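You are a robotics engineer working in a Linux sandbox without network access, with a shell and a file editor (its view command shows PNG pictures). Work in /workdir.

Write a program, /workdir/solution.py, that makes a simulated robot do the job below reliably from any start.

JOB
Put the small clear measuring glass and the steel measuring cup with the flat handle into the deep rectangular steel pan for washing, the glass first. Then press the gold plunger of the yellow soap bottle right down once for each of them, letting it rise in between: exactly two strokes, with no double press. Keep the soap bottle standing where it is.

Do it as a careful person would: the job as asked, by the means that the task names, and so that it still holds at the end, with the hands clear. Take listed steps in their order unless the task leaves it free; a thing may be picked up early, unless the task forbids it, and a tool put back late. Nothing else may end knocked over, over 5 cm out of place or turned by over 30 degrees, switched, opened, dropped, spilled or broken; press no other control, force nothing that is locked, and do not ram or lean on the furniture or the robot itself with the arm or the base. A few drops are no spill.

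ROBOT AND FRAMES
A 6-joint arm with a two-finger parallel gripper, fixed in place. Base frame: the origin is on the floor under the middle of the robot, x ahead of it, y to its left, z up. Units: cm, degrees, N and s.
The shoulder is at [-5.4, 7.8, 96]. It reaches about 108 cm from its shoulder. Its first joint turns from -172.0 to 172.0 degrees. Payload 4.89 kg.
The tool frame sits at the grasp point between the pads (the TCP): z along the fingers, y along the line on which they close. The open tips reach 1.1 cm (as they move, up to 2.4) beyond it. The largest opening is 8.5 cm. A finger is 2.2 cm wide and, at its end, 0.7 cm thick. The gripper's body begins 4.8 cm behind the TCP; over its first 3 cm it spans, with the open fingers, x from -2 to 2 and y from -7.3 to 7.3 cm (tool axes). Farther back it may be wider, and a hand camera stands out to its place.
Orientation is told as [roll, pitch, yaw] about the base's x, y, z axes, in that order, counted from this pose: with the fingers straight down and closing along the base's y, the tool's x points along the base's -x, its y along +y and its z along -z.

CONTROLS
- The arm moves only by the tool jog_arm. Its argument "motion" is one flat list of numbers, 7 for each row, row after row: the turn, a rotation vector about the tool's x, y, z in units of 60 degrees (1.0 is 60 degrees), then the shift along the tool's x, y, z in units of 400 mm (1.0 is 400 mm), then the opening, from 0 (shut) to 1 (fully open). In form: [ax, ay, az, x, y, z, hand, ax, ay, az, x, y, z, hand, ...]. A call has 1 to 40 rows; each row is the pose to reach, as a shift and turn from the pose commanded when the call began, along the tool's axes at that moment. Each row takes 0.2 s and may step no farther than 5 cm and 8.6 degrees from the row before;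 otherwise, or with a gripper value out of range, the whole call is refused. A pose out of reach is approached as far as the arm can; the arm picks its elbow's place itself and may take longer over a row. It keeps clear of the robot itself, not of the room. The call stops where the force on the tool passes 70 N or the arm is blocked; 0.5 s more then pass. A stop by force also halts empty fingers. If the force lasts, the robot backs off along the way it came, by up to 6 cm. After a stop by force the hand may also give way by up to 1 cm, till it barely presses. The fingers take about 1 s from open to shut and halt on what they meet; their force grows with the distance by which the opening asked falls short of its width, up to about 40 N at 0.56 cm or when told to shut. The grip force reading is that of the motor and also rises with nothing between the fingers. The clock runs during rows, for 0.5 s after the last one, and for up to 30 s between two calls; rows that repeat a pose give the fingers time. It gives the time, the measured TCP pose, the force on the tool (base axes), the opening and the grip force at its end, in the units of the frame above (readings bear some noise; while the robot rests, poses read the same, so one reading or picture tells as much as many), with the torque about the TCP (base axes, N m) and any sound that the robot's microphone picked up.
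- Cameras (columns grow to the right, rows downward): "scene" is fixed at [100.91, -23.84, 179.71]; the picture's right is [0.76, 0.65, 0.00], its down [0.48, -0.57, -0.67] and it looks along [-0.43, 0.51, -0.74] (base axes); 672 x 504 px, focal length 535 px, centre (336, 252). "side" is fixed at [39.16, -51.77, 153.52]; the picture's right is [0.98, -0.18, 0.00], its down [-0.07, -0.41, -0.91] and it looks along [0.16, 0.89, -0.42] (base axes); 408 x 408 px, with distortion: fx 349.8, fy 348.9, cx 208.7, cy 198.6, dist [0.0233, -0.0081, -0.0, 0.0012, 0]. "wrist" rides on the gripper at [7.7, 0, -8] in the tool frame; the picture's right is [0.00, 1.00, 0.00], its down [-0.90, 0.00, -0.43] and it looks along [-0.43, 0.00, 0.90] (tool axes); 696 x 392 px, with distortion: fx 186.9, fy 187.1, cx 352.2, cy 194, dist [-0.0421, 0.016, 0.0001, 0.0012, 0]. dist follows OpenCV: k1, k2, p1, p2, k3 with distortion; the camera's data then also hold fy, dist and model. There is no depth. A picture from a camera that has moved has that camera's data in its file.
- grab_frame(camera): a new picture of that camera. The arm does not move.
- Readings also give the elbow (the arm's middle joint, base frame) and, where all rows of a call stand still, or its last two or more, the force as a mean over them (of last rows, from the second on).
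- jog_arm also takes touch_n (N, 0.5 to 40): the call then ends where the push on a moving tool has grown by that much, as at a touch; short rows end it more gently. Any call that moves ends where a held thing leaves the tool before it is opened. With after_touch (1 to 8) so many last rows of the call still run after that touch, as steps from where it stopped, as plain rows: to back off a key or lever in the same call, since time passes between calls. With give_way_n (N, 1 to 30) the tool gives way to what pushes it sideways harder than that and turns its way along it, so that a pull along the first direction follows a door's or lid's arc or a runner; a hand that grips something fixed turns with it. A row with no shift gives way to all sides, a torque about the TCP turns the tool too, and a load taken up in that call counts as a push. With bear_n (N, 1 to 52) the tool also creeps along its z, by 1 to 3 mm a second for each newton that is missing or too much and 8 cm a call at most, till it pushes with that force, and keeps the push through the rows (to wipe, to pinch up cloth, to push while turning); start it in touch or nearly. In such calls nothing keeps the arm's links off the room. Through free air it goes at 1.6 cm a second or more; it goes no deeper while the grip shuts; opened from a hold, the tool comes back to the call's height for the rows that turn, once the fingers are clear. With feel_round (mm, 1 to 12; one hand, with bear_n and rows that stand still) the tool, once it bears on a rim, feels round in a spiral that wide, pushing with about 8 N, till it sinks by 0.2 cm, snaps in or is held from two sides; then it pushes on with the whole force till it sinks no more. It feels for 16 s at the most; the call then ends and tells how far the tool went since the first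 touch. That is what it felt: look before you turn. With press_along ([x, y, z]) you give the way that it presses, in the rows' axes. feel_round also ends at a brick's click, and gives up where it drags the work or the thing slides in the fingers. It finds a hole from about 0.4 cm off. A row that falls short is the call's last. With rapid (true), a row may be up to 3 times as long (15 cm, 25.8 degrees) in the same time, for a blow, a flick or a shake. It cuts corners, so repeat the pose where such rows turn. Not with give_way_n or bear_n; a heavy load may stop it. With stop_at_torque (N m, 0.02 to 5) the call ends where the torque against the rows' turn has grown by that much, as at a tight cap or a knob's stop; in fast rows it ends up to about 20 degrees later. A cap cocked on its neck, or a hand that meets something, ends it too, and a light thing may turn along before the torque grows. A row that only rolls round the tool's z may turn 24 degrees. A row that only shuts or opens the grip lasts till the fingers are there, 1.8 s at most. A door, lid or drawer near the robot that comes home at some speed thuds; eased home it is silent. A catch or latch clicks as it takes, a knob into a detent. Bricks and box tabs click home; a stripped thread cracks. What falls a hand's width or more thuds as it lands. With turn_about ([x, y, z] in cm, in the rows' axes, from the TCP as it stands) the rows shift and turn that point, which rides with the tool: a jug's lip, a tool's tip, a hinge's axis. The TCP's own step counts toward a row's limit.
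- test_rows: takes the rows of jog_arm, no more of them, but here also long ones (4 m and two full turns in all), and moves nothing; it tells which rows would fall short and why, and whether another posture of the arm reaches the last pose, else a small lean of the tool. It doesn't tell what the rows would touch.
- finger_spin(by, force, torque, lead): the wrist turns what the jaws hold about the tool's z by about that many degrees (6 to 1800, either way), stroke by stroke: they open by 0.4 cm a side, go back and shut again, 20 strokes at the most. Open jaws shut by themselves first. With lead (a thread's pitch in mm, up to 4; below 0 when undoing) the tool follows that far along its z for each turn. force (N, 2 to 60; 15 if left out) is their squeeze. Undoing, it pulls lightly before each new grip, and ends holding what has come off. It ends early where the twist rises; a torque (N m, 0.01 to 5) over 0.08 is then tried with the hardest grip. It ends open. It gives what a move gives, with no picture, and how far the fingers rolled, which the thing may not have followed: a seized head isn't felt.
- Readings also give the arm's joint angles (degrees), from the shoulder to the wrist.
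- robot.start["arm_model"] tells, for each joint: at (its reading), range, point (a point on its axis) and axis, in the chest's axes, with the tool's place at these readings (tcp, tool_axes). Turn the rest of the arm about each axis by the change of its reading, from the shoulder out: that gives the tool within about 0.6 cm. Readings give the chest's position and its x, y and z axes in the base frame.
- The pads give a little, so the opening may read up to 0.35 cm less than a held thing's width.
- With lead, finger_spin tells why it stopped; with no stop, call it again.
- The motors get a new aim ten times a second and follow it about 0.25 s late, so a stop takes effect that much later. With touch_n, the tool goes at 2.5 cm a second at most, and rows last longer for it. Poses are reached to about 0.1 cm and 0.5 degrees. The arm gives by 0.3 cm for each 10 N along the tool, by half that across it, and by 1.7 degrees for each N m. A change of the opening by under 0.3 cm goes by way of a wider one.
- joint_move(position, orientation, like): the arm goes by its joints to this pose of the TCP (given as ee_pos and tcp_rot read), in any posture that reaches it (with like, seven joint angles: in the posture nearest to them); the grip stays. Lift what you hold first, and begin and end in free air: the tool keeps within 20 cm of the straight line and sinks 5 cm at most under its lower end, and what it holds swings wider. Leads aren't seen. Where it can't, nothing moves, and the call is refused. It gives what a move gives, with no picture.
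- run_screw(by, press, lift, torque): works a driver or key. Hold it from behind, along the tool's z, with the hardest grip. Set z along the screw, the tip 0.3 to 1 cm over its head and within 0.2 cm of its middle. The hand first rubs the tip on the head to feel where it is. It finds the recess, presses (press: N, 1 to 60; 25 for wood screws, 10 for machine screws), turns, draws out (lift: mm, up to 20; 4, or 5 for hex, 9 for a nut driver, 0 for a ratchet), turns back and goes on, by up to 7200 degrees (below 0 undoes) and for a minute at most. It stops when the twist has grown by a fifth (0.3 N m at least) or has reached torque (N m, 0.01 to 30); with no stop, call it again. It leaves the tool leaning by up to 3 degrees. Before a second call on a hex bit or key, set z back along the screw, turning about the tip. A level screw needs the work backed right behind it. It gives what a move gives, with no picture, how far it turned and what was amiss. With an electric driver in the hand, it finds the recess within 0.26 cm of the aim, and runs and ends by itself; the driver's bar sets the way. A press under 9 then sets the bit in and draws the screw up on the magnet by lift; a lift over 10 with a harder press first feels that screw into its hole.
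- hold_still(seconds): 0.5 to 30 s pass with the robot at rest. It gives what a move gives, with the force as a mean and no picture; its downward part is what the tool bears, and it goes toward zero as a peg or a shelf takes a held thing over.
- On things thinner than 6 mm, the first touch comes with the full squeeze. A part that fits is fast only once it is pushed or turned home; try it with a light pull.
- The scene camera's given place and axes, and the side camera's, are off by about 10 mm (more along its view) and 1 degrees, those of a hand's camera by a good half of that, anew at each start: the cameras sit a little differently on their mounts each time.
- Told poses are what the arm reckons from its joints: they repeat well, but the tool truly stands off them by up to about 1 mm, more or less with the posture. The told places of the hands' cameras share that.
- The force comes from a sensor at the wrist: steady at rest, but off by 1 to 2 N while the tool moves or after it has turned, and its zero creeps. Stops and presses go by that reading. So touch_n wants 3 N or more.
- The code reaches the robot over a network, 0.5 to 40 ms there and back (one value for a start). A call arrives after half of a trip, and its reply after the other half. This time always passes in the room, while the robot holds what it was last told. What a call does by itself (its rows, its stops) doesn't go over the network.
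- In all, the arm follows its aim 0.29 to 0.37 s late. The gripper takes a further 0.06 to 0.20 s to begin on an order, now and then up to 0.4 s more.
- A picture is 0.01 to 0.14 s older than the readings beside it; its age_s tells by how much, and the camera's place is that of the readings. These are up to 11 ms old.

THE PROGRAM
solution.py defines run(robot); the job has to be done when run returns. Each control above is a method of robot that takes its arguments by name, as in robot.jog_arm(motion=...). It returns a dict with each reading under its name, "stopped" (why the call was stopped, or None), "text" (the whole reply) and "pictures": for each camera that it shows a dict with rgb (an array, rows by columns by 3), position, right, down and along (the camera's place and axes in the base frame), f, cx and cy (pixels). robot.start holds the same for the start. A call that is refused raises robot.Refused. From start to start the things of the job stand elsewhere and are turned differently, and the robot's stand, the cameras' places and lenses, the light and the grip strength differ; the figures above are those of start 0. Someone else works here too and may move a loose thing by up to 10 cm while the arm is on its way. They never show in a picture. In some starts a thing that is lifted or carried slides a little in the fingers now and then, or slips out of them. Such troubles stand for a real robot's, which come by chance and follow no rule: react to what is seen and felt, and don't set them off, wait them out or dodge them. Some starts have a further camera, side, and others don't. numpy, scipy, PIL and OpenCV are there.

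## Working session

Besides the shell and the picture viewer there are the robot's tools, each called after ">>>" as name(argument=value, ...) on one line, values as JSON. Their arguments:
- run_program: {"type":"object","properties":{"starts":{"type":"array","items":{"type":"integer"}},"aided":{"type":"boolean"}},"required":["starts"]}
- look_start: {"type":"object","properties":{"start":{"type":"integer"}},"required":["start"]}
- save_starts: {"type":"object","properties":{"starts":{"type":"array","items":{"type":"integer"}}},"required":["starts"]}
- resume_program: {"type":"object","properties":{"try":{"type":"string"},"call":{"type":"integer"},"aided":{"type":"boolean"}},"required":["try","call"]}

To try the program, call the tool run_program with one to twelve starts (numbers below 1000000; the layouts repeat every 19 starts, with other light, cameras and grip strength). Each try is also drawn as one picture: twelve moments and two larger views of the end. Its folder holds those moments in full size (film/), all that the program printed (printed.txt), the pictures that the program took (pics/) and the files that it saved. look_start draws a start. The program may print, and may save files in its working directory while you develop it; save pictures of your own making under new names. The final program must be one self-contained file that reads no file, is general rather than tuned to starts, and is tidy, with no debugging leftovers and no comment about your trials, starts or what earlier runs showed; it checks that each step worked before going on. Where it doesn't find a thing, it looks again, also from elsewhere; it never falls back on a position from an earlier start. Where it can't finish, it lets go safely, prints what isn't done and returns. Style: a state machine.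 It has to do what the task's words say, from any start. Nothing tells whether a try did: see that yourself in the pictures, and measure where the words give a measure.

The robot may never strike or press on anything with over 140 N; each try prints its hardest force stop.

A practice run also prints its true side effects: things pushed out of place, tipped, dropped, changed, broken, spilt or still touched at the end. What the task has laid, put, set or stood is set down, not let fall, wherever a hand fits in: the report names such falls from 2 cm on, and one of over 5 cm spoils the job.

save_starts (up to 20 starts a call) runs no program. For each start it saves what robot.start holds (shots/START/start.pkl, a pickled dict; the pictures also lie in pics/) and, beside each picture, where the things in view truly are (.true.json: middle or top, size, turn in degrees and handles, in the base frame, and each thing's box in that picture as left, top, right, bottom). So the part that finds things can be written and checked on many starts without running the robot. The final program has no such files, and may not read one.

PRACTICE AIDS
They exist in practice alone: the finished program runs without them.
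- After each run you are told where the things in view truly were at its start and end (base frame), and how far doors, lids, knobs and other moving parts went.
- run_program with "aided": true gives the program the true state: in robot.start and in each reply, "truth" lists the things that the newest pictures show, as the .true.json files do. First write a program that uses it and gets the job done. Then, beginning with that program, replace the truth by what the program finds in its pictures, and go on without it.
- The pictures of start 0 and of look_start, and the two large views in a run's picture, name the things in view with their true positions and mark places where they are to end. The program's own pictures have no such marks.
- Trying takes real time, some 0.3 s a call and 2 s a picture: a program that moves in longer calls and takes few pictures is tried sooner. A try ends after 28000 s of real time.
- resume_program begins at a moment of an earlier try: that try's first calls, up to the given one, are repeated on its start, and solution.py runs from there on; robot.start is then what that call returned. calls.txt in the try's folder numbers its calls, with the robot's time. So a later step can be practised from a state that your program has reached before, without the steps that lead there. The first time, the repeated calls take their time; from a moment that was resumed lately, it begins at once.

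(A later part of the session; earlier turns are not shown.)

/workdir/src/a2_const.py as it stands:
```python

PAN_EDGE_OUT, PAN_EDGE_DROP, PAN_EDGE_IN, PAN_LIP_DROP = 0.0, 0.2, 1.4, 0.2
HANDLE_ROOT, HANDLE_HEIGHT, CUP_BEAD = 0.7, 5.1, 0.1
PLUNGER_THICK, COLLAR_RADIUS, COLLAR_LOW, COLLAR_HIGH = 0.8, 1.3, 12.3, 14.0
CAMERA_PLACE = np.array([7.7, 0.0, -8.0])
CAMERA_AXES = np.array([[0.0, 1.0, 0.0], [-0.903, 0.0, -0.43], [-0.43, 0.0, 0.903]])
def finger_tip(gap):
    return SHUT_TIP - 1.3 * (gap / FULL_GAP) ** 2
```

```bash
cd /workdir && cat src/b_arm.py src/c_plan.py
```

```text
class Reach:
    """The arm's geometry in its elbow-up posture, taken from the robot's own model."""
    LEAST_ELBOW_BEND, MOST_ROLL = 18.0, 168.0

    def __init__(self, start):
        model = start["arm_model"]
        base, shoulder, _, elbow, wrist, knuckle, flange = np.array(model["point"])
        across, along = np.array(model["axis"][1]), np.array(model["axis"][6])
        upper, fore = (length(np.cross(link, across)) for link in (elbow - shoulder, wrist - elbow))
        self.pivot = np.array(start["chest position"]) + base
        self.offset = (model["tcp"] - base) @ across
        self.knuckle = length(np.cross(flange - knuckle, along))
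        self.hand = (model["tcp"] - knuckle) @ along
        bend = np.cos(np.radians(self.LEAST_ELBOW_BEND))
        self.span = np.sqrt(upper ** 2 + fore ** 2 + 2 * upper * fore * bend)

    def solve(self, poses):
        """First joint's angle, last joint's angle, and both ends of the wrist's cross link."""
        axes = hand_axes(poses)
        centre = poses[..., :3] - self.hand * axes[..., 2] - self.pivot
        sine = self.offset / np.maximum(length(centre[..., :2]), self.offset)
        swing = bearing(centre) - np.degrees(np.arcsin(sine))
        across = level(swing + 90.0)
        ahead = np.cross(axes[..., 2], across)
        ahead /= length(ahead)[..., None]
        roll = np.arctan2(np.sum(axes[..., 0] * across, -1), -np.sum(axes[..., 0] * ahead, -1))
        inner = self.pivot + centre - self.knuckle * ahead
        return swing, np.degrees(roll), inner, inner - self.offset * across

    def slack(self, poses):
        """How much farther the arm could stretch."""
        return self.span - length(self.solve(poses)[3] - self.pivot)

    def allows(self, poses):
        return (self.slack(poses) > 0) & (np.abs(self.solve(poses)[1]) < self.MOST_ROLL)

    def unwound(self, poses):
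        """The poses with headings between which the last joint turns without passing its stop."""
        poses = np.array(poses, float)
        swing = self.solve(poses)[0]
        poses[..., 3] = swing + (poses[..., 3] - swing) % 360.0
        return poses

    def drawn_in(self, poses):
        """The poses, moved toward the robot as far as it takes to reach them."""
        inward = -level(bearing(poses[..., :3] - self.pivot))
        for _ in range(6):
            poses = shifted(poses, np.maximum(0.05 - self.slack(poses), 0)[..., None] * inward)
        return poses


class Arm:
    """Moves the hand along paths of hand poses and keeps the newest readings."""
    ROW_SHIFT, ROW_TURN, MOST_ROWS = 4.5, 8.0, 40

    def __init__(self, robot):
        self.robot = robot
        self.reading = robot.start
        self.reach = Reach(robot.start)
        self.opening = FULL_GAP

    @property
    def position(self):
        return np.array(self.reading["ee_pos"], float)

    @property
    def axes(self):
        turn = Rotation.from_euler("xyz", self.reading["tcp_rot"], degrees=True)
        return turn.as_matrix() @ FINGERS_DOWN

    @property
    def pose(self):
        heading = bearing(self.axes[:, 1]) + 90.0
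        lean = np.degrees(np.arcsin(self.axes[2, 0]))
        return self.reach.unwound(np.r_[self.position, heading, lean])

    @property
    def gap(self):
        return self.reading["finger_gap"]

    def _jog(self, rows, **options):
        rows = np.c_[rows, np.full(len(rows), self.opening / FULL_GAP)]
        self.reading = self.robot.jog_arm(motion=rows.ravel().tolist(), **options)
        return self.reading["stopped"]

    def follow(self, path, **options):
        """Run along the path. Gives the reason if the arm stopped early, else None."""
        while len(path):
            turns = Rotation.from_matrix(self.axes.T @ hand_axes(path))
            rows = np.c_[turns.as_rotvec(degrees=True), (path[:, :3] - self.position) @ self.axes]
            count = min(self.MOST_ROWS // 2, np.argmax(np.r_[length(rows[:, :3]), 180.0] > 150.0))
            rows, path = self._in_steps(rows[:count])[:self.MOST_ROWS], path[count:]
            stopped = self._jog(rows / np.repeat([60.0, 40.0], 3), **options)
            if stopped:
                return stopped
        return None

    def _in_steps(self, rows):
        """The rows, with more put in wherever a step would be too long."""
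        steps, last = [], np.zeros(6)
        for row in rows:
            change = row - last
            parts = max(length(change[:3]) / self.ROW_TURN, length(change[3:]) / self.ROW_SHIFT)
            steps.extend(np.linspace(last, row, int(parts) + 2)[1:])
            last = row
        return np.array(steps)

    def move(self, pose, **options):
        return self.follow(line(self.pose, self.reach.unwound(pose))[1:], **options)

    def set_fingers(self, opening, rows=1):
        """Open or shut the fingers, spread over so many rows."""
        openings = np.linspace(self.gap, opening, rows + 1)[1:].clip(0, FULL_GAP) / FULL_GAP
        motion = np.c_[np.zeros((rows + 2, 6)), np.r_[openings, openings[-1], openings[-1]]]
        self.opening = opening
        self.reading = self.robot.jog_arm(motion=motion.ravel().tolist())

    def rest(self, seconds=0.5):
        """Stand still, and give the mean upward force on the tool."""
        self.reading = self.robot.hold_still(seconds=seconds)
        return self.reading["ft_force"][2]


def hand_balls(gap):
    """Balls [x, y, z, radius] in the tool frame that cover the hand at this opening."""
    tip = SHUT_TIP - 1.3 * (gap / FULL_GAP) ** 2
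    balls = [(8.5, 0, -9.3, 2.6), (5.5, 0, -11.5, 1.5), (-4.8, 0, -8.5, 2.2), (-4.8, 0, -11, 2.2)]
    balls += [(0, 0, z, 4.2) for z in (-10.5, -14, -18, -22, -26)]
    for side in (-1, 1):
        balls += [(x, side * (gap / 2 + 0.4), tip - z, 0.55)
                  for x in (-0.6, 0.6) for z in (0.5, 1.8, 3.1)]
        balls += [(0, side * (gap / 2 + 1.3), tip - 5.0, 1.6), (0, side * 1.8, -6.8, 2.0),
                  (0, side * (4.7 + gap / 10), -7.0, 1.8), (0, side * 4.5, -9.5, 1.8)]
    return np.array(balls)


def load_balls(thing, grasp):
    """Balls in the tool frame that cover a thing held at this grasp."""
    if thing.kind == "glass":
        balls = np.array([(0, 0, 1.9, 2.2), (0, 0, 4.0, 2.5), (0, 0, 6.0, 3.0)])
    else:
        ring = level(np.arange(0.0, 360.0, 45.0))
        balls = np.vstack([np.c_[ring * (radius - 1.2) + z * UP, np.full(8, 1.3)]
                           for radius, z in ((CUP_FOOT, 1.3), (CUP_RIM, 4.2))]
                          + [(x, 0, CUP_HEIGHT, 1.0) for x in np.linspace(5, HANDLE_END - 1, 5)])
    return np.c_[(thing.to_base(balls[:, :3]) - grasp[:3]) @ hand_axes(grasp), balls[:, 3]]


def beyond_rim(points):
    """Level distance of points, in the pan's own frame, outside its rim (below 0 within)."""
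    corner = np.abs(points[..., :2]) - (PAN_HALF - PAN_CORNER)
    return length(np.maximum(corner, 0)) + np.minimum(corner.max(-1), 0) - PAN_CORNER


def in_pan(pan, thing):
    return beyond_rim(pan.to_own(thing.at)) < -PAN_FOOT_INSET


def distance_to(thing, points):
    """Distance from points to a thing's surface."""
    own = thing.to_own(points)
    x, y, z = np.moveaxis(own, -1, 0)

    def slab(outside, low, high):
        beyond = np.maximum(low - z, z - high)
        return (np.hypot(np.maximum(outside, 0), np.maximum(beyond, 0))
                + np.minimum(np.maximum(outside, beyond), 0))

    if thing.kind == "pan":
        out = beyond_rim(own)
        wall = np.interp(z, [0, PAN_HEIGHT], [PAN_FOOT_INSET, PAN_FLANGE])
        flange = np.abs(out + PAN_FLANGE / 2) - PAN_FLANGE / 2
        return np.minimum(slab(np.abs(out + wall), 0, PAN_HEIGHT),
                          slab(flange, PAN_HEIGHT - 0.5, PAN_HEIGHT))
    radial = np.hypot(x, y)
    if thing.kind == "bottle":
        return np.minimum(slab(radial - BOTTLE_RADIUS, 0, PLUNGER_HEIGHT),
                          slab(radial - NOZZLE_REACH, PLUNGER_HEIGHT - 2, PLUNGER_HEIGHT))
    if thing.kind == "glass":
        return slab(radial - GLASS_RIM, 0, GLASS_HEIGHT)
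    handle = np.hypot(x - x.clip(0, HANDLE_END - HANDLE_HALF), y) - HANDLE_HALF
    return np.minimum(slab(radial - CUP_RIM, 0, CUP_HEIGHT), slab(handle, CUP_HEIGHT - 0.5, CUP_HEIGHT))


class Planner:
    """Chooses hand poses and paths that the arm reaches and that keep clear of the things."""
    HEADINGS = np.arange(0.0, 360.0, 10.0)
    LEANS = (0.0, 8.0, -8.0, 16.0, -16.0, 24.0, -24.0, 32.0, 40.0)
    AMPLE, LEAST = 2.5, 0.6
    STANDOFF = 7.0
    GRIP_HEIGHT = {"glass": GLASS_HEIGHT - 2.5, "cup": CUP_HEIGHT - 2.9}

    def __init__(self, reach, things):
        self.reach, self.things = reach, things

    def clearance(self, poses, balls, without=None):
        """Least distance of the balls and the wrist from the known things, for each pose."""
        points = poses[..., None, :3] + balls[:, :3] @ np.swapaxes(hand_axes(poses), -1, -2)
        points = np.concatenate([points, np.stack(self.reach.solve(poses)[2:], -2)], -2)
        radii = np.r_[balls[:, 3], 6.0, 6.5]
        least = np.full(poses.shape[:-1], 50.0)
        for kind, thing in self.things.items():
            if kind != without:
                least = np.minimum(least, (distance_to(thing, points) - radii).min(-1))
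        return least

    def room(self, stages, balls, without=None):
        """Clearance over several stages of many candidate moves; -inf where out of reach."""
        good = np.all([self.reach.allows(poses) for poses in stages], 0)
        room = np.full(len(good), -np.inf)
        room[good] = np.min([self.clearance(poses[good], balls, without) for poses in stages], 0)
        return room

    def ranked(self, room, cost):
        """Indices of the candidates with room enough, the best first."""
        merit = np.minimum(room, self.AMPLE) - cost
        order = np.argsort(-merit)
        return order[room[order] > self.LEAST]

    def stretch_cost(self, poses):
        return np.abs(poses[:, 4]) / 40.0 + np.maximum(2.0 - self.reach.slack(poses), 0) / 4.0

    def around(self, point):
        turns = grid(self.HEADINGS, self.LEANS)
        return self.reach.unwound(np.c_[np.tile(point, (len(turns), 1)), turns])

    def viewpoint(self, point, distance, heading, gap):
        """A pose with the fingers aimed at the point from that far, at about that heading."""
        poses = backed(self.around(point), distance)
        cost = self.stretch_cost(poses) + np.abs(poses[:, 3] - heading) / 60.0
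        best = self.ranked(self.room([poses], hand_balls(gap)) - 1.0, cost)
        if not len(best):
            raise Trouble("there is no place to look from")
        return poses[best[0]]

    def grasps(self, thing, now):
        """Grasps across the thing's taper, with the pads under its rim; the best first."""
        poses = self.around(thing.at + self.GRIP_HEIGHT[thing.kind] * UP)
        cost = 0.0
        if thing.kind == "cup":
            from_handle = np.abs(wrap(2 * (poses[:, 3] - thing.yaw))) / 2
            poses, cost = poses[from_handle < 46.0], from_handle[from_handle < 46.0] / 150.0
        stages = [backed(poses, back) for back in np.linspace(0, self.STANDOFF, 4)]
        room = self.room(stages, hand_balls(FULL_GAP), thing.kind)
        room[~self.reach.allows(shifted(poses, 2.0 * UP))] = -np.inf
        cost = cost + self.stretch_cost(poses) + np.abs(poses[:, 3] - now[3]) / 900.0
        return poses[self.ranked(room, cost)]

    def berth(self, thing, grasp):
        """The hand pose at which to set the held thing on the pan's floor, and its room."""
        pan, bottle = self.things["pan"], self.things["bottle"]
        spots = grid(np.arange(-9, 9.1, 1.5), np.arange(-6, 6.1, 1.5), [PAN_FLOOR], self.HEADINGS)
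        feet, headings = pan.to_base(spots[:, :3]), spots[:, 3]
        tcp = feet + spin(headings - grasp[3]) @ (grasp[:3] - thing.at)
        poses = self.reach.unwound(np.c_[tcp, headings, np.full(len(tcp), grasp[4])])
        load = load_balls(thing, grasp)
        room = self.room([poses], load, thing.kind)
        keep = room > self.LEAST
        poses, spots, room = poses[keep], spots[keep], room[keep]
        hand = hand_balls(FULL_GAP)
        lowering = [shifted(poses, rise * UP) for rise in (0, 3, 6, 9, PAN_HEIGHT + 2.5)]
        leaving = [backed(poses, back) for back in (3.5, self.STANDOFF)]
        room = np.minimum(self.room(lowering, np.vstack([hand, load]), thing.kind),
                          self.room(leaving, hand, thing.kind))
        cost = np.abs(poses[:, 3] - grasp[3]) / 400.0 + self.stretch_cost(lowering[-1])
        if thing.kind == "glass":
            corner = np.sign(pan.to_own(bottle.at)[:2]) * (-7.5, 4.5)
            cost += length(spots[:, :2] - corner) / 4.0
        else:
            cost -= np.minimum(room, 5.0) / 10.0
        best = self.ranked(room, cost)
        return (poses[best[0]], room[best[0]]) if len(best) else (None, -np.inf)

    def pick(self, thing, now):
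        """The best grasp from which the thing can also be set down in the pan."""
        tried = []
        for grasp in self.grasps(thing, now)[:12]:
            tried.append((self.berth(thing, grasp)[1], grasp))
            if tried[-1][0] > self.AMPLE - 0.7:
                break
        if not tried or max(room for room, _ in tried) < self.LEAST:
            raise Trouble(f"there is no clear way to take the {thing.kind}")
        return max(tried, key=lambda entry: entry[0])[1]

    def route(self, start, end, balls, without=None):
        """The lowest and shortest of some paths, straight, over or round, that keeps its distance."""
        end = self.reach.unwound(end)
        ends = self.clearance(np.array([start, end]), balls, without)
        aside = level(bearing(end - start) + 90.0)
        paths = [line(start, end)]
        for height in max(start[2], end[2]) + np.array([0.0, 4.0, 9.0, 15.0, 22.0]):
            first, last = (shifted(pose, (height - pose[2]) * UP) for pose in (start, end))
            for turned, detour in grid([0.5, 0.0, 1.0], [0, 6, -6, 12, -12]):
                middle = shifted((first + last) / 2, detour * aside)
                middle[3:] = first[3:] + turned * (last[3:] - first[3:])
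                paths.append(polyline(start, first, middle, last, end))
        paths.sort(key=lambda path: length(np.diff(path, axis=0) * (1, 1, 3, 0.1, 0.1)).sum())
        fallback = (min(self.LEAST, ends.min() - 0.3), None)
        for path in paths:
            path = np.vstack([self.reach.drawn_in(path[1:-1]), end])
            room = self.clearance(path, balls, without)
            away = length(path[:, None, :2] - [start[:2], end[:2]])
            if np.all(room > np.minimum(ends - 0.4 + away / 4.0, self.AMPLE).min(1)):
                return path
            if room.min() > fallback[0] + 0.1:
                fallback = (room.min(), path)
        if fallback[1] is None:
            raise Trouble("there is no clear path")
        return fallback[1]
```

```bash
cd /workdir && cat src/d_outline.py src/e_sight.py src/x_aided.py
```

```text
def strokes(points, tangents, weights):
    """Edge points with their tangents and weights, as rows of seven numbers.

    A weight's sign tells on which side of the tangent the thing is the darker or more golden.
    """
    shape = np.broadcast_shapes(points.shape[:-1], tangents.shape[:-1], np.shape(weights))
    rows = np.empty(shape + (7,), np.float32)
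    rows[..., :3], rows[..., 3:6], rows[..., 6] = points, tangents, weights
    return rows


def joined(*parts):
    lead = np.broadcast_shapes(*(part.shape[:-2] for part in parts))
    return np.concatenate([np.broadcast_to(part, lead + part.shape[-2:]) for part in parts], -2)


def cone_outline(eye, low, high, count):
    """Top circle, bottom circle and two sides of a cone whose ends are (radius, height).

    Weights are 1 on the silhouette and 0 elsewhere, but -1 on the rest of the top circle.
    """
    slope = (high[0] - low[0]) / (high[1] - low[1])
    limit = (low[0] + slope * (eye[..., 2:] - low[1])) / np.maximum(length(eye[..., :2]), 1e-6)[..., None]
    toward = bearing(eye)[..., None]
    angles = np.linspace(0.0, 360.0, count, endpoint=False)
    facing = np.where(np.cos(np.radians(angles - toward)) > limit, 1.0, -1.0)
    top = strokes(high[0] * level(angles) + high[1] * UP, level(angles + 90), -facing)
    bottom = strokes(low[0] * level(angles) + low[1] * UP, level(angles + 90),
                     facing * (facing * (eye[..., 2:] - low[1]) > 0))[..., ::2, :]
    side = np.repeat([1.0, -1.0], count // 4)
    heights = np.tile(np.linspace(low[1], high[1], count // 4 + 2)[1:-1], 2)[:, None]
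    outward = level(toward + side * np.degrees(np.arccos(limit.clip(-1, 1))))
    sides = strokes((low[0] + slope * (heights - low[1])) * outward + heights * UP,
                    slope * outward + UP, side * (np.abs(limit) < 1))
    return top, bottom, sides


def faded(part, factor):
    return part * np.r_[np.ones(6), factor].astype(np.float32)


def rounded_box(inset, corner, height, count):
    """A level loop that follows the pan's rim at an inset."""
    half = PAN_HALF - inset - corner
    angles = np.concatenate([np.linspace(90.0 * k, 90.0 * k + 90.0, 8) for k in range(5)])[:33]
    centres = np.repeat([(1, 1), (-1, 1), (-1, -1), (1, -1), (1, 1)], 8, 0)[:33] * half
    loop = corner * level(angles) + np.c_[centres, np.full(33, height)]
    run = np.r_[0.0, np.cumsum(length(np.diff(loop, axis=0)))]
    spots = np.linspace(0.0, run[-1], count, endpoint=False)
    here, ahead = (np.stack([np.interp(spots + step, run, c) for c in loop.T], -1) for step in (0, 0.1))
    return strokes(here, (ahead - here) / 0.1, 1.0)


def handle_outline(count):
    along = np.linspace(0.08, 1.0, count)
    x = CUP_RIM + along * (HANDLE_END - HANDLE_HALF - CUP_RIM)
    half = HANDLE_ROOT + along * (HANDLE_HALF - HANDLE_ROOT)
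    edges = [strokes(np.c_[x, side * half, np.full(count, HANDLE_HEIGHT)], level(0.0), 1.0)
             for side in (1, -1)]
    angles = np.array([-50.0, 0.0, 50.0])
    end = HANDLE_HALF * level(angles) + (HANDLE_END - HANDLE_HALF, 0.0, HANDLE_HEIGHT)
    return joined(*edges, strokes(end, level(angles + 90), 1.0))


def outline(kind, eye, detail):
    """The edges that a thing shows to a camera at eye, all in the thing's own frame."""
    if kind == "pan":
        return joined(rounded_box(PAN_EDGE_OUT, PAN_CORNER, PAN_HEIGHT - PAN_EDGE_DROP, 20 * detail),
                      rounded_box(PAN_EDGE_IN, PAN_CORNER - 0.9, PAN_HEIGHT - PAN_LIP_DROP, 28 * detail))
    if kind == "bottle":
        head = (PLUNGER_RADIUS, PLUNGER_HEIGHT - PLUNGER_THICK), (PLUNGER_RADIUS, PLUNGER_HEIGHT)
        top, bottom, sides = cone_outline(eye, *head, 12 * detail)
        top[..., 6] = np.maximum(top[..., 6], 0)
        collar = cone_outline(eye, (COLLAR_RADIUS, COLLAR_LOW), (COLLAR_RADIUS, COLLAR_HIGH), 8 * detail)
        return joined(top, faded(bottom, 0.5), faded(sides, 0.5), faded(collar[2], 0.5))
    if kind == "glass":
        top, bottom, sides = cone_outline(eye, (GLASS_FOOT, 0), (GLASS_RIM, GLASS_HEIGHT), 20 * detail)
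        return joined(top, faded(bottom, 0.3), faded(sides, 1.3))
    top, bottom, sides = cone_outline(eye, (CUP_FOOT, 0), (CUP_RIM - CUP_BEAD, CUP_HEIGHT - CUP_BEAD), 20 * detail)
    return joined(top, faded(sides, 0.3), handle_outline(5 * detail))


class View:
    """One picture of the wrist camera, with the edge maps made from it."""
    CHANNEL = {"pan": "light", "cup": "light", "glass": "shade", "bottle": "gold"}
    FAINT = {"light": 0.02, "shade": 0.012, "gold": 0.012}

    def __init__(self, picture, gap, mount):
        self.rgb = picture["rgb"]
        self.told_axes = np.array([picture["right"], picture["down"], picture["along"]], float)
        self.told_eye = np.array(picture["position"], float)
        self.focal = np.array([picture["f"], picture.get("fy", picture["f"])], np.float32)
        self.centre = np.array([picture["cx"], picture["cy"]], np.float32)
        self.dist = [float(k) for k in picture.get("dist", np.zeros(5))]
        self.mount = mount
        self.free = self._beside_hand(gap)
        self.maps = {}

    @property
    def axes(self):
        return Rotation.from_rotvec(self.mount[3:], degrees=True).as_matrix() @ self.told_axes

    @property
    def eye(self):
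        return self.told_eye + self.mount[:3] @ self.told_axes

    def pixels(self, points):
        """Columns and rows of points that are given in the camera's axes."""
        depth = np.maximum(points[..., 2], 0.5)
        x, y = (points[..., 0] / depth).clip(-3, 3), (points[..., 1] / depth).clip(-3, 3)
        k1, k2, p1, p2, k3 = self.dist
        r2 = x * x + y * y
        gain = 1 + r2 * (k1 + r2 * (k2 + r2 * k3))
        bent = (x * gain + 2 * p1 * x * y + p2 * (r2 + 2 * x * x),
                y * gain + 2 * p2 * x * y + p1 * (r2 + 2 * y * y))
        return np.stack(bent, -1) * self.focal + self.centre

    def _beside_hand(self, gap):
        """1 where the picture shows the room, 0 where it may show the hand."""
        free = np.zeros(self.rgb.shape[:2], np.float32)
        free[3:-3, 3:-3] = 1
        inner, tip = gap / 2 - 0.25, finger_tip(gap) + 0.35
        parts = [((-1.3, 1.3), (inner, inner + 1.4), (tip, tip - 4.2)),
                 ((-1.6, 2.1), (inner, inner + 3.5), (tip - 4.2, -4.5)),
                 ((-2.0, 2.2), (0, 8.0), (-4.6, -6.5))]
        for part in parts:
            for side in (1, -1):
                corners = (grid(*part) * (1, side, 1) - CAMERA_PLACE) @ CAMERA_AXES.T
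                cv2.fillConvexPoly(free, cv2.convexHull(self.pixels(corners).astype(np.int32)), 0)
        return free

    def gradient(self, channel):
        if channel not in self.maps:
            red, green, blue = np.moveaxis(self.rgb.astype(np.float32), -1, 0)
            total = red + green + blue
            if channel == "gold":
                image = (np.minimum(red, 1.4 * green) - blue) / (total + 60)
            else:
                image = -np.log(total + 30)
            image = cv2.GaussianBlur(image, (0, 0), 1.0)
            self.maps[channel] = np.dstack([cv2.Sobel(image, cv2.CV_32F, *order, scale=1 / 8)
                                            for order in ((1, 0), (0, 1))])
        return self.maps[channel]

    def directions(self, channel, blur):
        """Edge directions of about unit length, spread by the blur; for light, of either sign."""
        if (channel, blur) not in self.maps:
            gradient = self.gradient(channel)
            x, y = np.moveaxis(gradient / np.hypot(length(gradient), self.FAINT[channel])[..., None], -1, 0)
            field = np.dstack([x * x - y * y, 2 * x * y] if channel == "light" else [x, y])
            field *= self.free[..., None]
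            if blur:
                field = cv2.GaussianBlur(field, (0, 0), blur) * np.hypot(1, blur / 2.5).astype(np.float32)
            self.maps[channel, blur] = np.dstack([field, self.free])
        return self.maps[channel, blur]

    def edges(self, thing, detail):
        """Pixel places, normals and weights of the edges that the thing would show here."""
        axes, origin = thing.frame()
        eye = np.einsum("...i,...ij->...j", self.eye - origin, axes).astype(np.float32)
        rows = outline(thing.kind, eye, detail)
        turn = np.swapaxes(self.axes @ axes, -1, -2).astype(np.float32)
        points = (rows[..., :3] - eye[..., None, :]) @ turn
        normals = np.cross(points, rows[..., 3:6] @ turn)[..., :2]
        normals /= length(normals)[..., None] + 1e-6
        return self.pixels(points), normals, rows[..., 6] * (points[..., 2] > 3)

    def match(self, things, slack, detail):
        """For many guesses: the summed agreement of picture and outline, and the weight in view."""
        channel = self.CHANNEL[things.kind]
        blur = 0.5 * slack * self.focal[0] / np.percentile(length(things.at - self.eye), 30)
        field = self.directions(channel, round(float(blur) * 2) / 2)
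        places, normals, weights = self.edges(things, detail)
        seen = cv2.remap(field, places, None, cv2.INTER_LINEAR)
        x, y = np.moveaxis(normals, -1, 0)
        if channel == "light":
            x, y, weights = x * x - y * y, 2 * x * y, np.abs(weights)
        agreement = (seen[..., 0] * x + seen[..., 1] * y) * weights
        return agreement.sum(-1), (seen[..., 2] * np.abs(weights)).sum(-1), np.abs(weights).sum(-1)

    def offsets(self, thing, window):
        """How far along each outline normal the nearest clear edge lies, and how sure that is."""
        channel = self.CHANNEL[thing.kind]
        places, normals, weights = self.edges(thing, FINE)
        steps = np.arange(-2 * window, 2 * window + 0.1, 0.25, dtype=np.float32)
        rays = places[:, None] + steps[:, None] * normals[:, None]
        gradient = cv2.remap(self.gradient(channel), rays, None, cv2.INTER_CUBIC)
        across = np.einsum("ijk,ik->ij", gradient, normals) * np.sign(weights)[:, None]
        across = np.abs(across) if channel == "light" else np.maximum(across, 0)
        clear = (across / np.hypot(length(gradient), self.FAINT[channel])) ** 3
        peak = (across > np.roll(across, 1, 1)) & (across >= np.roll(across, -1, 1))
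        merit = clear * across ** 0.25 * peak * np.exp(-0.5 * (steps / window) ** 2)
        merit *= cv2.remap(self.free, rays, None, cv2.INTER_NEAREST)
        best = np.arange(len(places)), merit.argmax(1)
        return steps[best[1]], clear[best] * (merit[best] > 0) * np.abs(weights)


FINE = 3


def scores(things, views, slack=0.0, detail=FINE):
    """How well each guess fits the views, from about 0 to 1."""
    parts = []
    for first in range(0, len(things.at), 4000):
        some = replace(things, at=things.at[first:first + 4000], yaw=things.yaw[first:first + 4000])
        agreement, seen, whole = np.array([view.match(some, slack, detail) for view in views]).sum(0)
        parts.append(agreement / np.maximum(seen, whole * max(0.3, 0.7 / len(views))))
    return np.concatenate(parts)


def scored(thing, views):
    guess = replace(thing, at=thing.at[None], yaw=np.array([thing.yaw]))
    return replace(thing, score=float(scores(guess, views)[0]))


def fit(things, views, mount=None):
    """Slide the things' outlines onto the pictured edges; if given, adjust the camera mount too."""
    spread = np.r_[np.tile([3.0, 3.0, 15.0], len(things)), np.full(0 if mount is None else 6, 0.5)]
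    state = np.r_[np.zeros(3 * len(things)), [] if mount is None else mount]

    def placed(values):
        if mount is not None:
            mount[:] = values[-6:]
        return [replace(thing, at=thing.at + (x, y, 0), yaw=thing.yaw + turn)
                for thing, (x, y, turn) in zip(things, values[:3 * len(things)].reshape(-1, 3))]

    def drawn(values):
        parts = [view.edges(thing, FINE) for thing in placed(values) for view in views]
        return [np.concatenate(column) for column in zip(*parts)]

    for window in (4.0, 3.0, 2.0, 1.5, 1.5) if mount is None else (5.0, 4.0, 3.0, 2.0, 2.0, 1.5, 1.5):
        found = [view.offsets(thing, window) for thing in placed(state) for view in views]
        offsets, sureness = np.concatenate(found, 1)
        places, normals, _ = drawn(state)
        slopes = np.stack([np.sum((drawn(state + 0.02 * unit)[0] - places) * normals, 1) / 0.02
                           for unit in np.eye(len(state))], 1)
        step = np.zeros(len(state))
        for _ in range(4):
            weights = 0.2 * sureness / (1 + ((offsets - slopes @ step) / (0.6 * window)) ** 2)
            step = np.linalg.solve(slopes.T @ (slopes * weights[:, None]) + np.diag(spread ** -2.0),
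                                   slopes.T @ (weights * offsets) - state / spread ** 2)
        state = state + step
    return [scored(thing, views) for thing in placed(state)]


import pickle, time, builtins
np.set_printoptions(suppress=True)
OUT=[]
def print(*a): OUT.append(' '.join(map(str,a)))
class Job:
    def __init__(s, robot):
        s.robot=robot; s.arm=Arm(robot); s.things={}; s.plan=Planner(s.arm.reach,s.things); s.log=[('start',robot.start,robot.start)]; s.take(robot.start)
    def take(s,r):
        for t in r['truth']:
            n=t['name']; c=np.array(t['centre'],float)
            if n=='steel pan': k=Thing('pan',np.r_[c[:2],COUNTER],t['yaw'])
            elif n=='measuring glass': k=Thing('glass',np.r_[c[:2],t['foot_top_z'][0]])
            elif n=='measuring cup': k=Thing('cup',np.r_[c[:2],t['foot_top_z'][0]]-4.35*level(t['yaw']),t['yaw'])
            elif n=='soap pump': k=Thing('bottle',np.r_[t['handles'][0][:2],COUNTER+PAN_FLOOR])
            else: continue
            o=s.things.get(k.kind)
            if o is not None and length(o.at-k.at)>0.3: print('   truth',k.kind,o.at.round(1),'->',k.at.round(1),t.get('yaw'),'tilt',t.get('tilt'))
            s.things[k.kind]=k
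    def snap(s,tag):
        r=s.robot.grab_frame(camera='wrist'); s.log.append((tag,r,s.arm.reading)); s.take(r)
    def say(s,tag,st=None):
        r=s.arm.reading; print(tag,r['time_s'],s.arm.pose.round(1),'F',r['ft_force'],'gap',r['finger_gap'],r['grasp_force'],st or '',r.get('sound',''))
    def go(s,pose,balls=None,without=None):
        st=s.arm.follow(s.plan.route(s.arm.pose,pose,hand_balls(s.arm.opening) if balls is None else balls,without))
        if st: s.say('STOP',st)
        return st
    def look(s,tag,point,dist,heading):
        s.go(s.plan.viewpoint(point,dist,heading,s.arm.opening)); s.snap(tag)
    def survey(s):
        a=s.arm
        az=[54,32,10,-12]
        if bearing(a.position-a.reach.pivot)<21: az=az[::-1]
        for z in az:
            p=a.reach.pivot+66*level(float(z)); p[2]=COUNTER+33
            a.move(np.r_[p,z+180,-12]); s.snap('survey')
        pan=s.things['pan']; az=bearing(pan.at-a.reach.pivot)
        for h in (280,170,60): s.look('pan',pan.at+PAN_HEIGHT*UP,19,az+h)
    def fetch(s,kind):
        a=s.arm; P=s.plan
        for attempt in range(4):
            th=s.things[kind]; t0=time.process_time(); g=P.pick(th,a.pose); print('grasp',kind,g.round(1),'plan s',round(time.process_time()-t0,1))
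            a.opening=FULL_GAP
            az=bearing(th.at-a.reach.pivot)
            s.look(kind+'1',th.at+4*UP,17,g[3]+(80 if g[3]-az<170 else -80))
            s.look(kind+'2',th.at+4*UP,15,g[3])
            if length(s.things[kind].at-th.at)>0.3: continue
            s.go(backed(g,P.STANDOFF)); s.snap(kind+'3')
            if length(s.things[kind].at-th.at)>0.3: continue
            st=a.move(g,touch_n=5); s.say('down',st); s.snap(kind+'4')
            if length(s.things[kind].at-th.at)>0.3: a.move(backed(g,7)); continue
            f0=a.rest()
            a.set_fingers(0,6); s.say('shut'); s.snap(kind+'5')
            g=a.pose; load=load_balls(th,g)
            st=a.move(shifted(g,2*UP)); s.say('lift',st); print('weight',f0-a.rest()); s.snap(kind+'6')
            b,room=P.berth(th,g); print('berth',b.round(1),round(room,1),s.things['pan'].to_own(b[:3]).round(1))
            balls=np.vstack([hand_balls(a.gap),load])
            if not st: st=s.go(shifted(b,(PAN_HEIGHT+3)*UP),balls,kind); s.say('over',st); s.snap(kind+'7')
            if not st: st=a.move(shifted(b,4*UP)); s.say('low',st)
            if st:
                a.rest(2); s.snap('lost'); a.set_fingers(FULL_GAP); a.move(backed(a.pose,5)); s.snap('lost'); print([t for t in s.log[-1][1]['truth'] if kind in t['name']])
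                if in_pan(s.things['pan'],s.things[kind]): return
                continue
            st=a.move(shifted(b,-1*UP),touch_n=4); s.say('set',st); s.snap(kind+'8')
            a.set_fingers(FULL_GAP,6); s.say('open')
            a.move(backed(a.pose,P.STANDOFF)); s.snap(kind+'9')
            s.look(kind+'A',s.things[kind].at+4*UP,20,a.pose[3]+(60 if a.pose[3]-az<170 else -60))
            print([t for t in s.log[-1][1]['truth'] if kind in t['name']])
            return
    def pump(s):
        a=s.arm; P=s.plan; top=s.things['bottle'].at+PLUNGER_HEIGHT*UP; az=bearing(top-a.reach.pivot)
        a.opening=0
        s.look('pump1',top,10,az+40); s.look('pump2',top,10,az+170)
        top=s.things['bottle'].at+PLUNGER_HEIGHT*UP
        c=P.around(top); c=backed(c,SHUT_TIP); c=c[a.reach.allows(shifted(c,4*UP))]
        p=c[np.argmin(P.stretch_cost(c)+np.abs(c[:,3]-a.pose[3])/300)]; print('press',p.round(1))
        ahead=level(p[3]); ln=np.radians(p[4]); p=shifted(p,0.0*ahead+1.1*abs(np.sin(ln))*UP)
        s.go(shifted(p,4*UP),without='bottle'); s.snap('pump3')
        for i in range(2):
            a.move(shifted(p,1*UP)); f0=a.rest()
            st=a.follow(np.linspace(a.pose,shifted(p,-1.9*UP),16)[1:],touch_n=35); s.say('press',st)
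            for k in range(4):
                F=a.rest()-f0; print('   F',round(F,1),'depth',round(p[2]-a.position[2],2))
                if F>20: break
                a.move(shifted(a.pose,-0.25*UP))
            if i==0: s.snap('pressed')
            a.move(shifted(p,2*UP))
        a.move(a.reach.drawn_in(shifted(p,10*UP)))
def run(robot):
    j=Job(robot)
    try:
        j.survey(); j.fetch('glass'); j.fetch('cup'); j.pump()
    finally:
        pickle.dump(j.log,open('log.pkl','wb')); open('out.txt','w').write('\n'.join(OUT))
```

```bash
cd /workdir && for f in dev/mk.sh dev/data.py dev/cam.py dev/t1.py dev/plan_all.py dev/brief.sh; do echo "--- $f"; cat $f; done
```

```text
--- dev/mk.sh
cd /workdir; cat src/a_head.py src/a2_const.py src/b_arm.py src/c_plan.py src/d_outline.py src/e_sight.py > dev/vis.py
--- dev/data.py
import pickle,glob,sys,numpy as np
sys.path.insert(0,'/workdir/dev')
import vis as S
from vis import *
from cam import sheet
def truth(r,old=None):
    o=dict(old or {})
    for t in r['truth']:
        n=t['name']; c=np.array(t['centre'],float)
        if n=='steel pan': k=Thing('pan',np.r_[c[:2],COUNTER],t['yaw'])
        elif n=='measuring glass': k=Thing('glass',np.r_[c[:2],t['foot_top_z'][0]],0.,'upright',t['tilt'])
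        elif n=='measuring cup': k=Thing('cup',np.r_[c[:2],t['foot_top_z'][0]]-4.35*level(t['yaw']),t['yaw'],'upright',t['tilt'])
        elif n=='soap pump': k=Thing('bottle',np.r_[t['handles'][0][:2],COUNTER+PAN_FLOOR])
        else: continue
        o[k.kind]=k
    return o
def load(d):
    L=pickle.load(open(d+'/log.pkl','rb')); mount=np.zeros(6); out=[]; T={}
    for tag,r,rd in L:
        T=truth(r,T)
        if tag!='start': out.append((tag,View(r['pictures']['wrist'],rd['finger_gap'],mount),T))
    return mount,out
def overlay(v,things,size=400,pad=14,gamma=.65,mask=False):
    E=[v.edges(t,3) for t in things]; a=np.vstack([e[0] for e in E]); H,W=v.rgb.shape[:2]
    box=np.clip(np.r_[a.min(0)-pad,a.max(0)+pad].astype(int),0,[W,H,W,H])
    if mask or box[2]-box[0]<5 or box[3]-box[1]<5: box=np.array([0,0,W,H])
    im=v.rgb*(0.6+0.4*v.free[...,None]) if mask else v.rgb
    im=im[box[1]:box[3],box[0]:box[2]]; k=size/max(im.shape[:2])
    im=cv2.resize((255*(im/255.)**gamma).astype(np.uint8),None,fx=k,fy=k,interpolation=cv2.INTER_CUBIC)
    for p,n,w in E:
        for q,ww in zip(p,w):
            if ww: cv2.circle(im,tuple(np.round((q-box[:2]+.5)*k-.5).astype(int).tolist()),1,(255,0,0) if ww>0 else (0,255,255),-1)
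    return im
--- dev/cam.py
import numpy as np, cv2, pickle
from scipy.spatial.transform import Rotation as Rot
class Cam:
    def __init__(s,p,mount=np.zeros(6)):
        s.rgb=p['rgb']; A=np.array([p['right'],p['down'],p['along']]); s.c=np.array(p['position'])+A.T@mount[:3]
        s.A=Rot.from_rotvec(np.radians(mount[3:])).as_matrix()@A
        s.f=np.array([p['f'],p.get('fy',p['f'])]); s.pp=np.array([p['cx'],p['cy']]); s.d=np.array(p.get('dist',np.zeros(5)))
    def proj(s,P):
        Q=(P-s.c)@s.A.T; x=Q[...,0]/Q[...,2]; y=Q[...,1]/Q[...,2]; r=x*x+y*y; k1,k2,p1,p2,k3=s.d
        g=1+r*(k1+r*(k2+r*k3))
        return np.stack([x*g+2*p1*x*y+p2*(r+2*x*x),y*g+p1*(r+2*y*y)+2*p2*x*y],-1)*s.f+s.pp
def rrect(a,b,r,z,n=12):
    o=[]
    for k,(sx,sy) in enumerate([(1,1),(-1,1),(-1,-1),(1,-1)]):
        t=np.radians(90*k+np.linspace(0,90,n)); o.append(np.c_[sx*(a-r)+r*np.cos(t),sy*(b-r)+r*np.sin(t),np.full(n,z)])
    o=np.vstack(o); o=np.vstack([o,o[:1]]); d=np.r_[0,np.cumsum(np.linalg.norm(np.diff(o,axis=0),axis=1))]
    u=np.linspace(0,d[-1],120); return np.stack([np.interp(u,d,o[:,i]) for i in range(3)],1)
def circ(r,z,n=48):
    t=np.linspace(0,2*np.pi,n,endpoint=False); return np.c_[r*np.cos(t),r*np.sin(t),np.full(n,z)]
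def place(P,xy,yaw): return P@Rot.from_euler('z',yaw,degrees=True).as_matrix().T+np.r_[xy[:2],0]
def draw(cam,sets,box=None,k=3,gamma=0.7,size=None):
    uv=[cam.proj(P) for P in sets]
    if box is None:
        a=np.vstack(uv); box=np.r_[a.min(0)-12,a.max(0)+12].astype(int); box=np.clip(box,0,[cam.rgb.shape[1],cam.rgb.shape[0]]*2)
    im=cam.rgb[box[1]:box[3],box[0]:box[2]]
    if size: k=size/max(im.shape[:2])
    im=cv2.resize(im,None,fx=k,fy=k,interpolation=cv2.INTER_CUBIC); im=(255*(im/255.)**gamma).astype(np.uint8)
    for j,u in enumerate(uv):
        for p in u: cv2.circle(im,tuple(np.round((p-box[:2]+.5)*k-.5).astype(int).tolist()),1,[(255,0,0),(0,255,0),(0,255,255),(255,0,255)][j%4],-1)
    return im
def sheet(ims,fn,cols=3):
    H=max(i.shape[0] for i in ims);W=max(i.shape[1] for i in ims); o=np.zeros((H*((len(ims)+cols-1)//cols),W*cols,3),np.uint8)
    for j,i in enumerate(ims): o[(j//cols)*H:(j//cols)*H+i.shape[0],(j%cols)*W:(j%cols)*W+i.shape[1]]=i
    cv2.imwrite(fn,o[...,::-1])
--- dev/t1.py
from data import *
import time
np.set_printoptions(suppress=True,precision=2)
ims=[]
for d in sorted(glob.glob('runs/00[45]_*')):
    m,V=load(d); vs=[v for t,v,T in V if t in('survey','pan')]; T=V[6][2]
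    t0=time.time(); r=fit([T[k] for k in ('pan','cup','glass','bottle')],vs,m)
    print(d[5:],m,*[f"{t.kind} {(t.at-T[t.kind].at)[:2]} {t.yaw-T[t.kind].yaw:.1f} s{t.score:.2f}" for t in r],round(time.time()-t0,1))
    if d.endswith('start3'):
        D={t:(v,T) for t,v,T in V}
        ims+=[overlay(vs[1],r,mask=True,size=500),overlay(D['pump2'][0],r[3:],mask=True,size=500),overlay(vs[5],r[:1],size=500)]
        ims+=[overlay(D[t][0],[D[t][1][k]],size=500) for t,k in [('glass1','glass'),('glass3','glass'),('cup2','cup'),('cup3','cup'),('pump1','bottle'),('pump2','bottle')]]
sheet(ims,'pics/a.png',3)
--- dev/plan_all.py
import pickle,json,glob,time,builtins
from solution import *
print=builtins.print
for s in range(19):
    d=pickle.load(open(f'shots/{s}/start.pkl','rb')); T=[]
    for f in glob.glob(f'shots/{s}/pics/*.true.json'): T+=json.load(open(f))['things']
    d['truth']=T
    class R: start=d
    j=Job(R); P=j.plan; t0=time.time(); out=[]
    for kind in ('glass','cup'):
      try:
        th=j.things[kind]; g=P.pick(th,j.arm.pose); b,room=P.berth(th,g)
        gr=P.room([backed(g[None],k) for k in (0,3,7)],hand_balls(8.5),kind)[0]
        path=P.route(shifted(g,2*UP),shifted(b,13*UP),np.vstack([hand_balls(7),load_balls(th,g)]),kind)
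        j.things[kind]=Thing(kind,b[:3]+spin(b[3]-g[3])@(th.at-g[:3]),th.yaw+b[3]-g[3])
        out+=[kind,g[3:].round(),round(gr,1),'->',b[3].round(),j.things['pan'].to_own(j.things[kind].at)[:2].round(1),round(room,1),len(path),path[:,2].max().round()]
      except Trouble as e: out+=[e]
    print(s,*out,round(time.time()-t0,1))
--- dev/brief.sh
for f in "$@"; do echo "== $f"; grep -E '^(set|STOP|shut|down|over|   truth cup|   F)' $f/out.txt | sed -E 's/F \[[^]]*\]//g; s/stopped in row [0-9]+: the (force|held).*/\1/g; s/ +/ /g' | awk '{printf "%s | ", $0} END {print ""}'; done
```

```bash
cd /workdir && sed -i 's/normals = np.cross(points, rows\[..., 3:6\] @ turn)\[..., :2\]/normals = np.cross(rows[..., 3:6] @ turn, points)[..., :2]/' src/e_sight.py && sh dev/mk.sh && python3 dev/t1.py
```

```text
004_start0 [-0.07 -0.46 -0.52  0.18 -0.08  0.33] pan [ 0.04 -0.17] -0.2 s0.78 cup [-0.1  -0.19] -0.4 s0.58 glass [-0.02 -0.24] 4.5 s0.38 bottle [ 0.07 -0.17] 0.1 s0.81 1.8
004_start3 [ 0.81 -0.01 -0.05  0.72 -0.09 -0.17] pan [0.03 0.06] -0.1 s0.79 cup [0.14 0.12] -1.5 s0.52 glass [ 0.16 -0.17] 3.4 s0.37 bottle [ 0.09 -0.06] 1.9 s0.84 1.8
004_start7 [-0.12  0.34 -0.21  0.21  0.48  0.13] pan [ 0.09 -0.07] -0.4 s0.76 cup [ 0.03 -0.2 ] 0.8 s0.53 glass [ 0.11 -0.19] 9.1 s0.46 bottle [ 0.19 -0.1 ] -0.3 s0.82 1.9
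005_start20 [-0.4   0.44 -1.78  0.2  -0.12 -0.19] pan [-0.15  0.09] -0.2 s0.75 cup [-0.07  0.15] -1.9 s0.58 glass [-0.06 -0.04] 1.7 s0.60 bottle [-0.05  0.08] 1.1 s0.71 1.9
005_start21 [-0.08  0.06 -0.73 -0.13  0.35  0.1 ] pan [-0.09  0.02] -0.0 s0.82 cup [-0.23 -0.04] -0.6 s0.64 glass [-0.08 -0.1 ] 0.4 s0.36 bottle [ 0.01 -0.13] -0.3 s0.84 1.8
005_start22 [ 0.37 -0.06  0.25  0.6  -0.33 -0.22] pan [-0.04 -0.13] -0.2 s0.77 cup [-0.16 -0.2 ] -1.0 s0.58 glass [-0.09 -0.46] 1.3 s0.34 bottle [ 0.06 -0.26] 1.9 s0.84 1.8
005_start23 [ 0.02 -0.22  0.08  0.2  -0.39  0.05] pan [ 0.18 -0.04] -0.1 s0.80 cup [0.01 0.02] -1.3 s0.66 glass [ 0.4  -0.34] 1.3 s0.22 bottle [ 0.18 -0.05] -0.7 s0.85 1.8
005_start24 [ 0.17  0.2   0.27  0.5   0.22 -0.21] pan [ 0.12 -0.05] -0.0 s0.78 cup [0.   0.07] -0.8 s0.67 glass [ 0.42 -0.1 ] 2.7 s0.17 bottle [ 0.06 -0.02] 0.1 s0.82 1.9
005_start25 [ 0.4  -0.56 -0.33  0.3   0.17  0.03] pan [-0.09  0.1 ] -0.1 s0.80 cup [-0.18  0.26] -0.5 s0.58 glass [-0.09 -0.01] 0.4 s0.45 bottle [-0.06  0.01] -0.0 s0.85 1.8
005_start26 [ 0.57  0.31 -1.03  0.21 -0.16  0.62] pan [-0.18  0.32] 0.1 s0.78 cup [0.09 0.51] 1.2 s0.58 glass [0.02 0.27] 3.2 s0.50 bottle [-0.14  0.36] -0.8 s0.84 1.8
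005_start27 [ 0.28  0.01  0.45  0.02 -0.44  0.19] pan [0.12 0.01] 0.0 s0.79 cup [0.   0.01] -0.1 s0.63 glass [ 0.72 -0.  ] -1.6 s0.06 bottle [0.05 0.02] 1.3 s0.84 1.9
005_start28 [-0.33  0.28  0.34 -0.06  0.08  0.18] pan [0.07 0.07] -0.2 s0.79 cup [-0.05 -0.01] -0.7 s0.63 glass [ 0.09 -0.12] 14.2 s0.37 bottle [0.01 0.04] 1.5 s0.82 1.9
005_start29 [-0.1  -0.67 -0.5  -0.12  0.49 -0.31] pan [-0.19  0.02] -0.3 s0.76 cup [-0.12  0.06] 1.4 s0.52 glass [-0.29 -0.03] 7.9 s0.44 bottle [-0.03 -0.04] -1.1 s0.84 1.9
```

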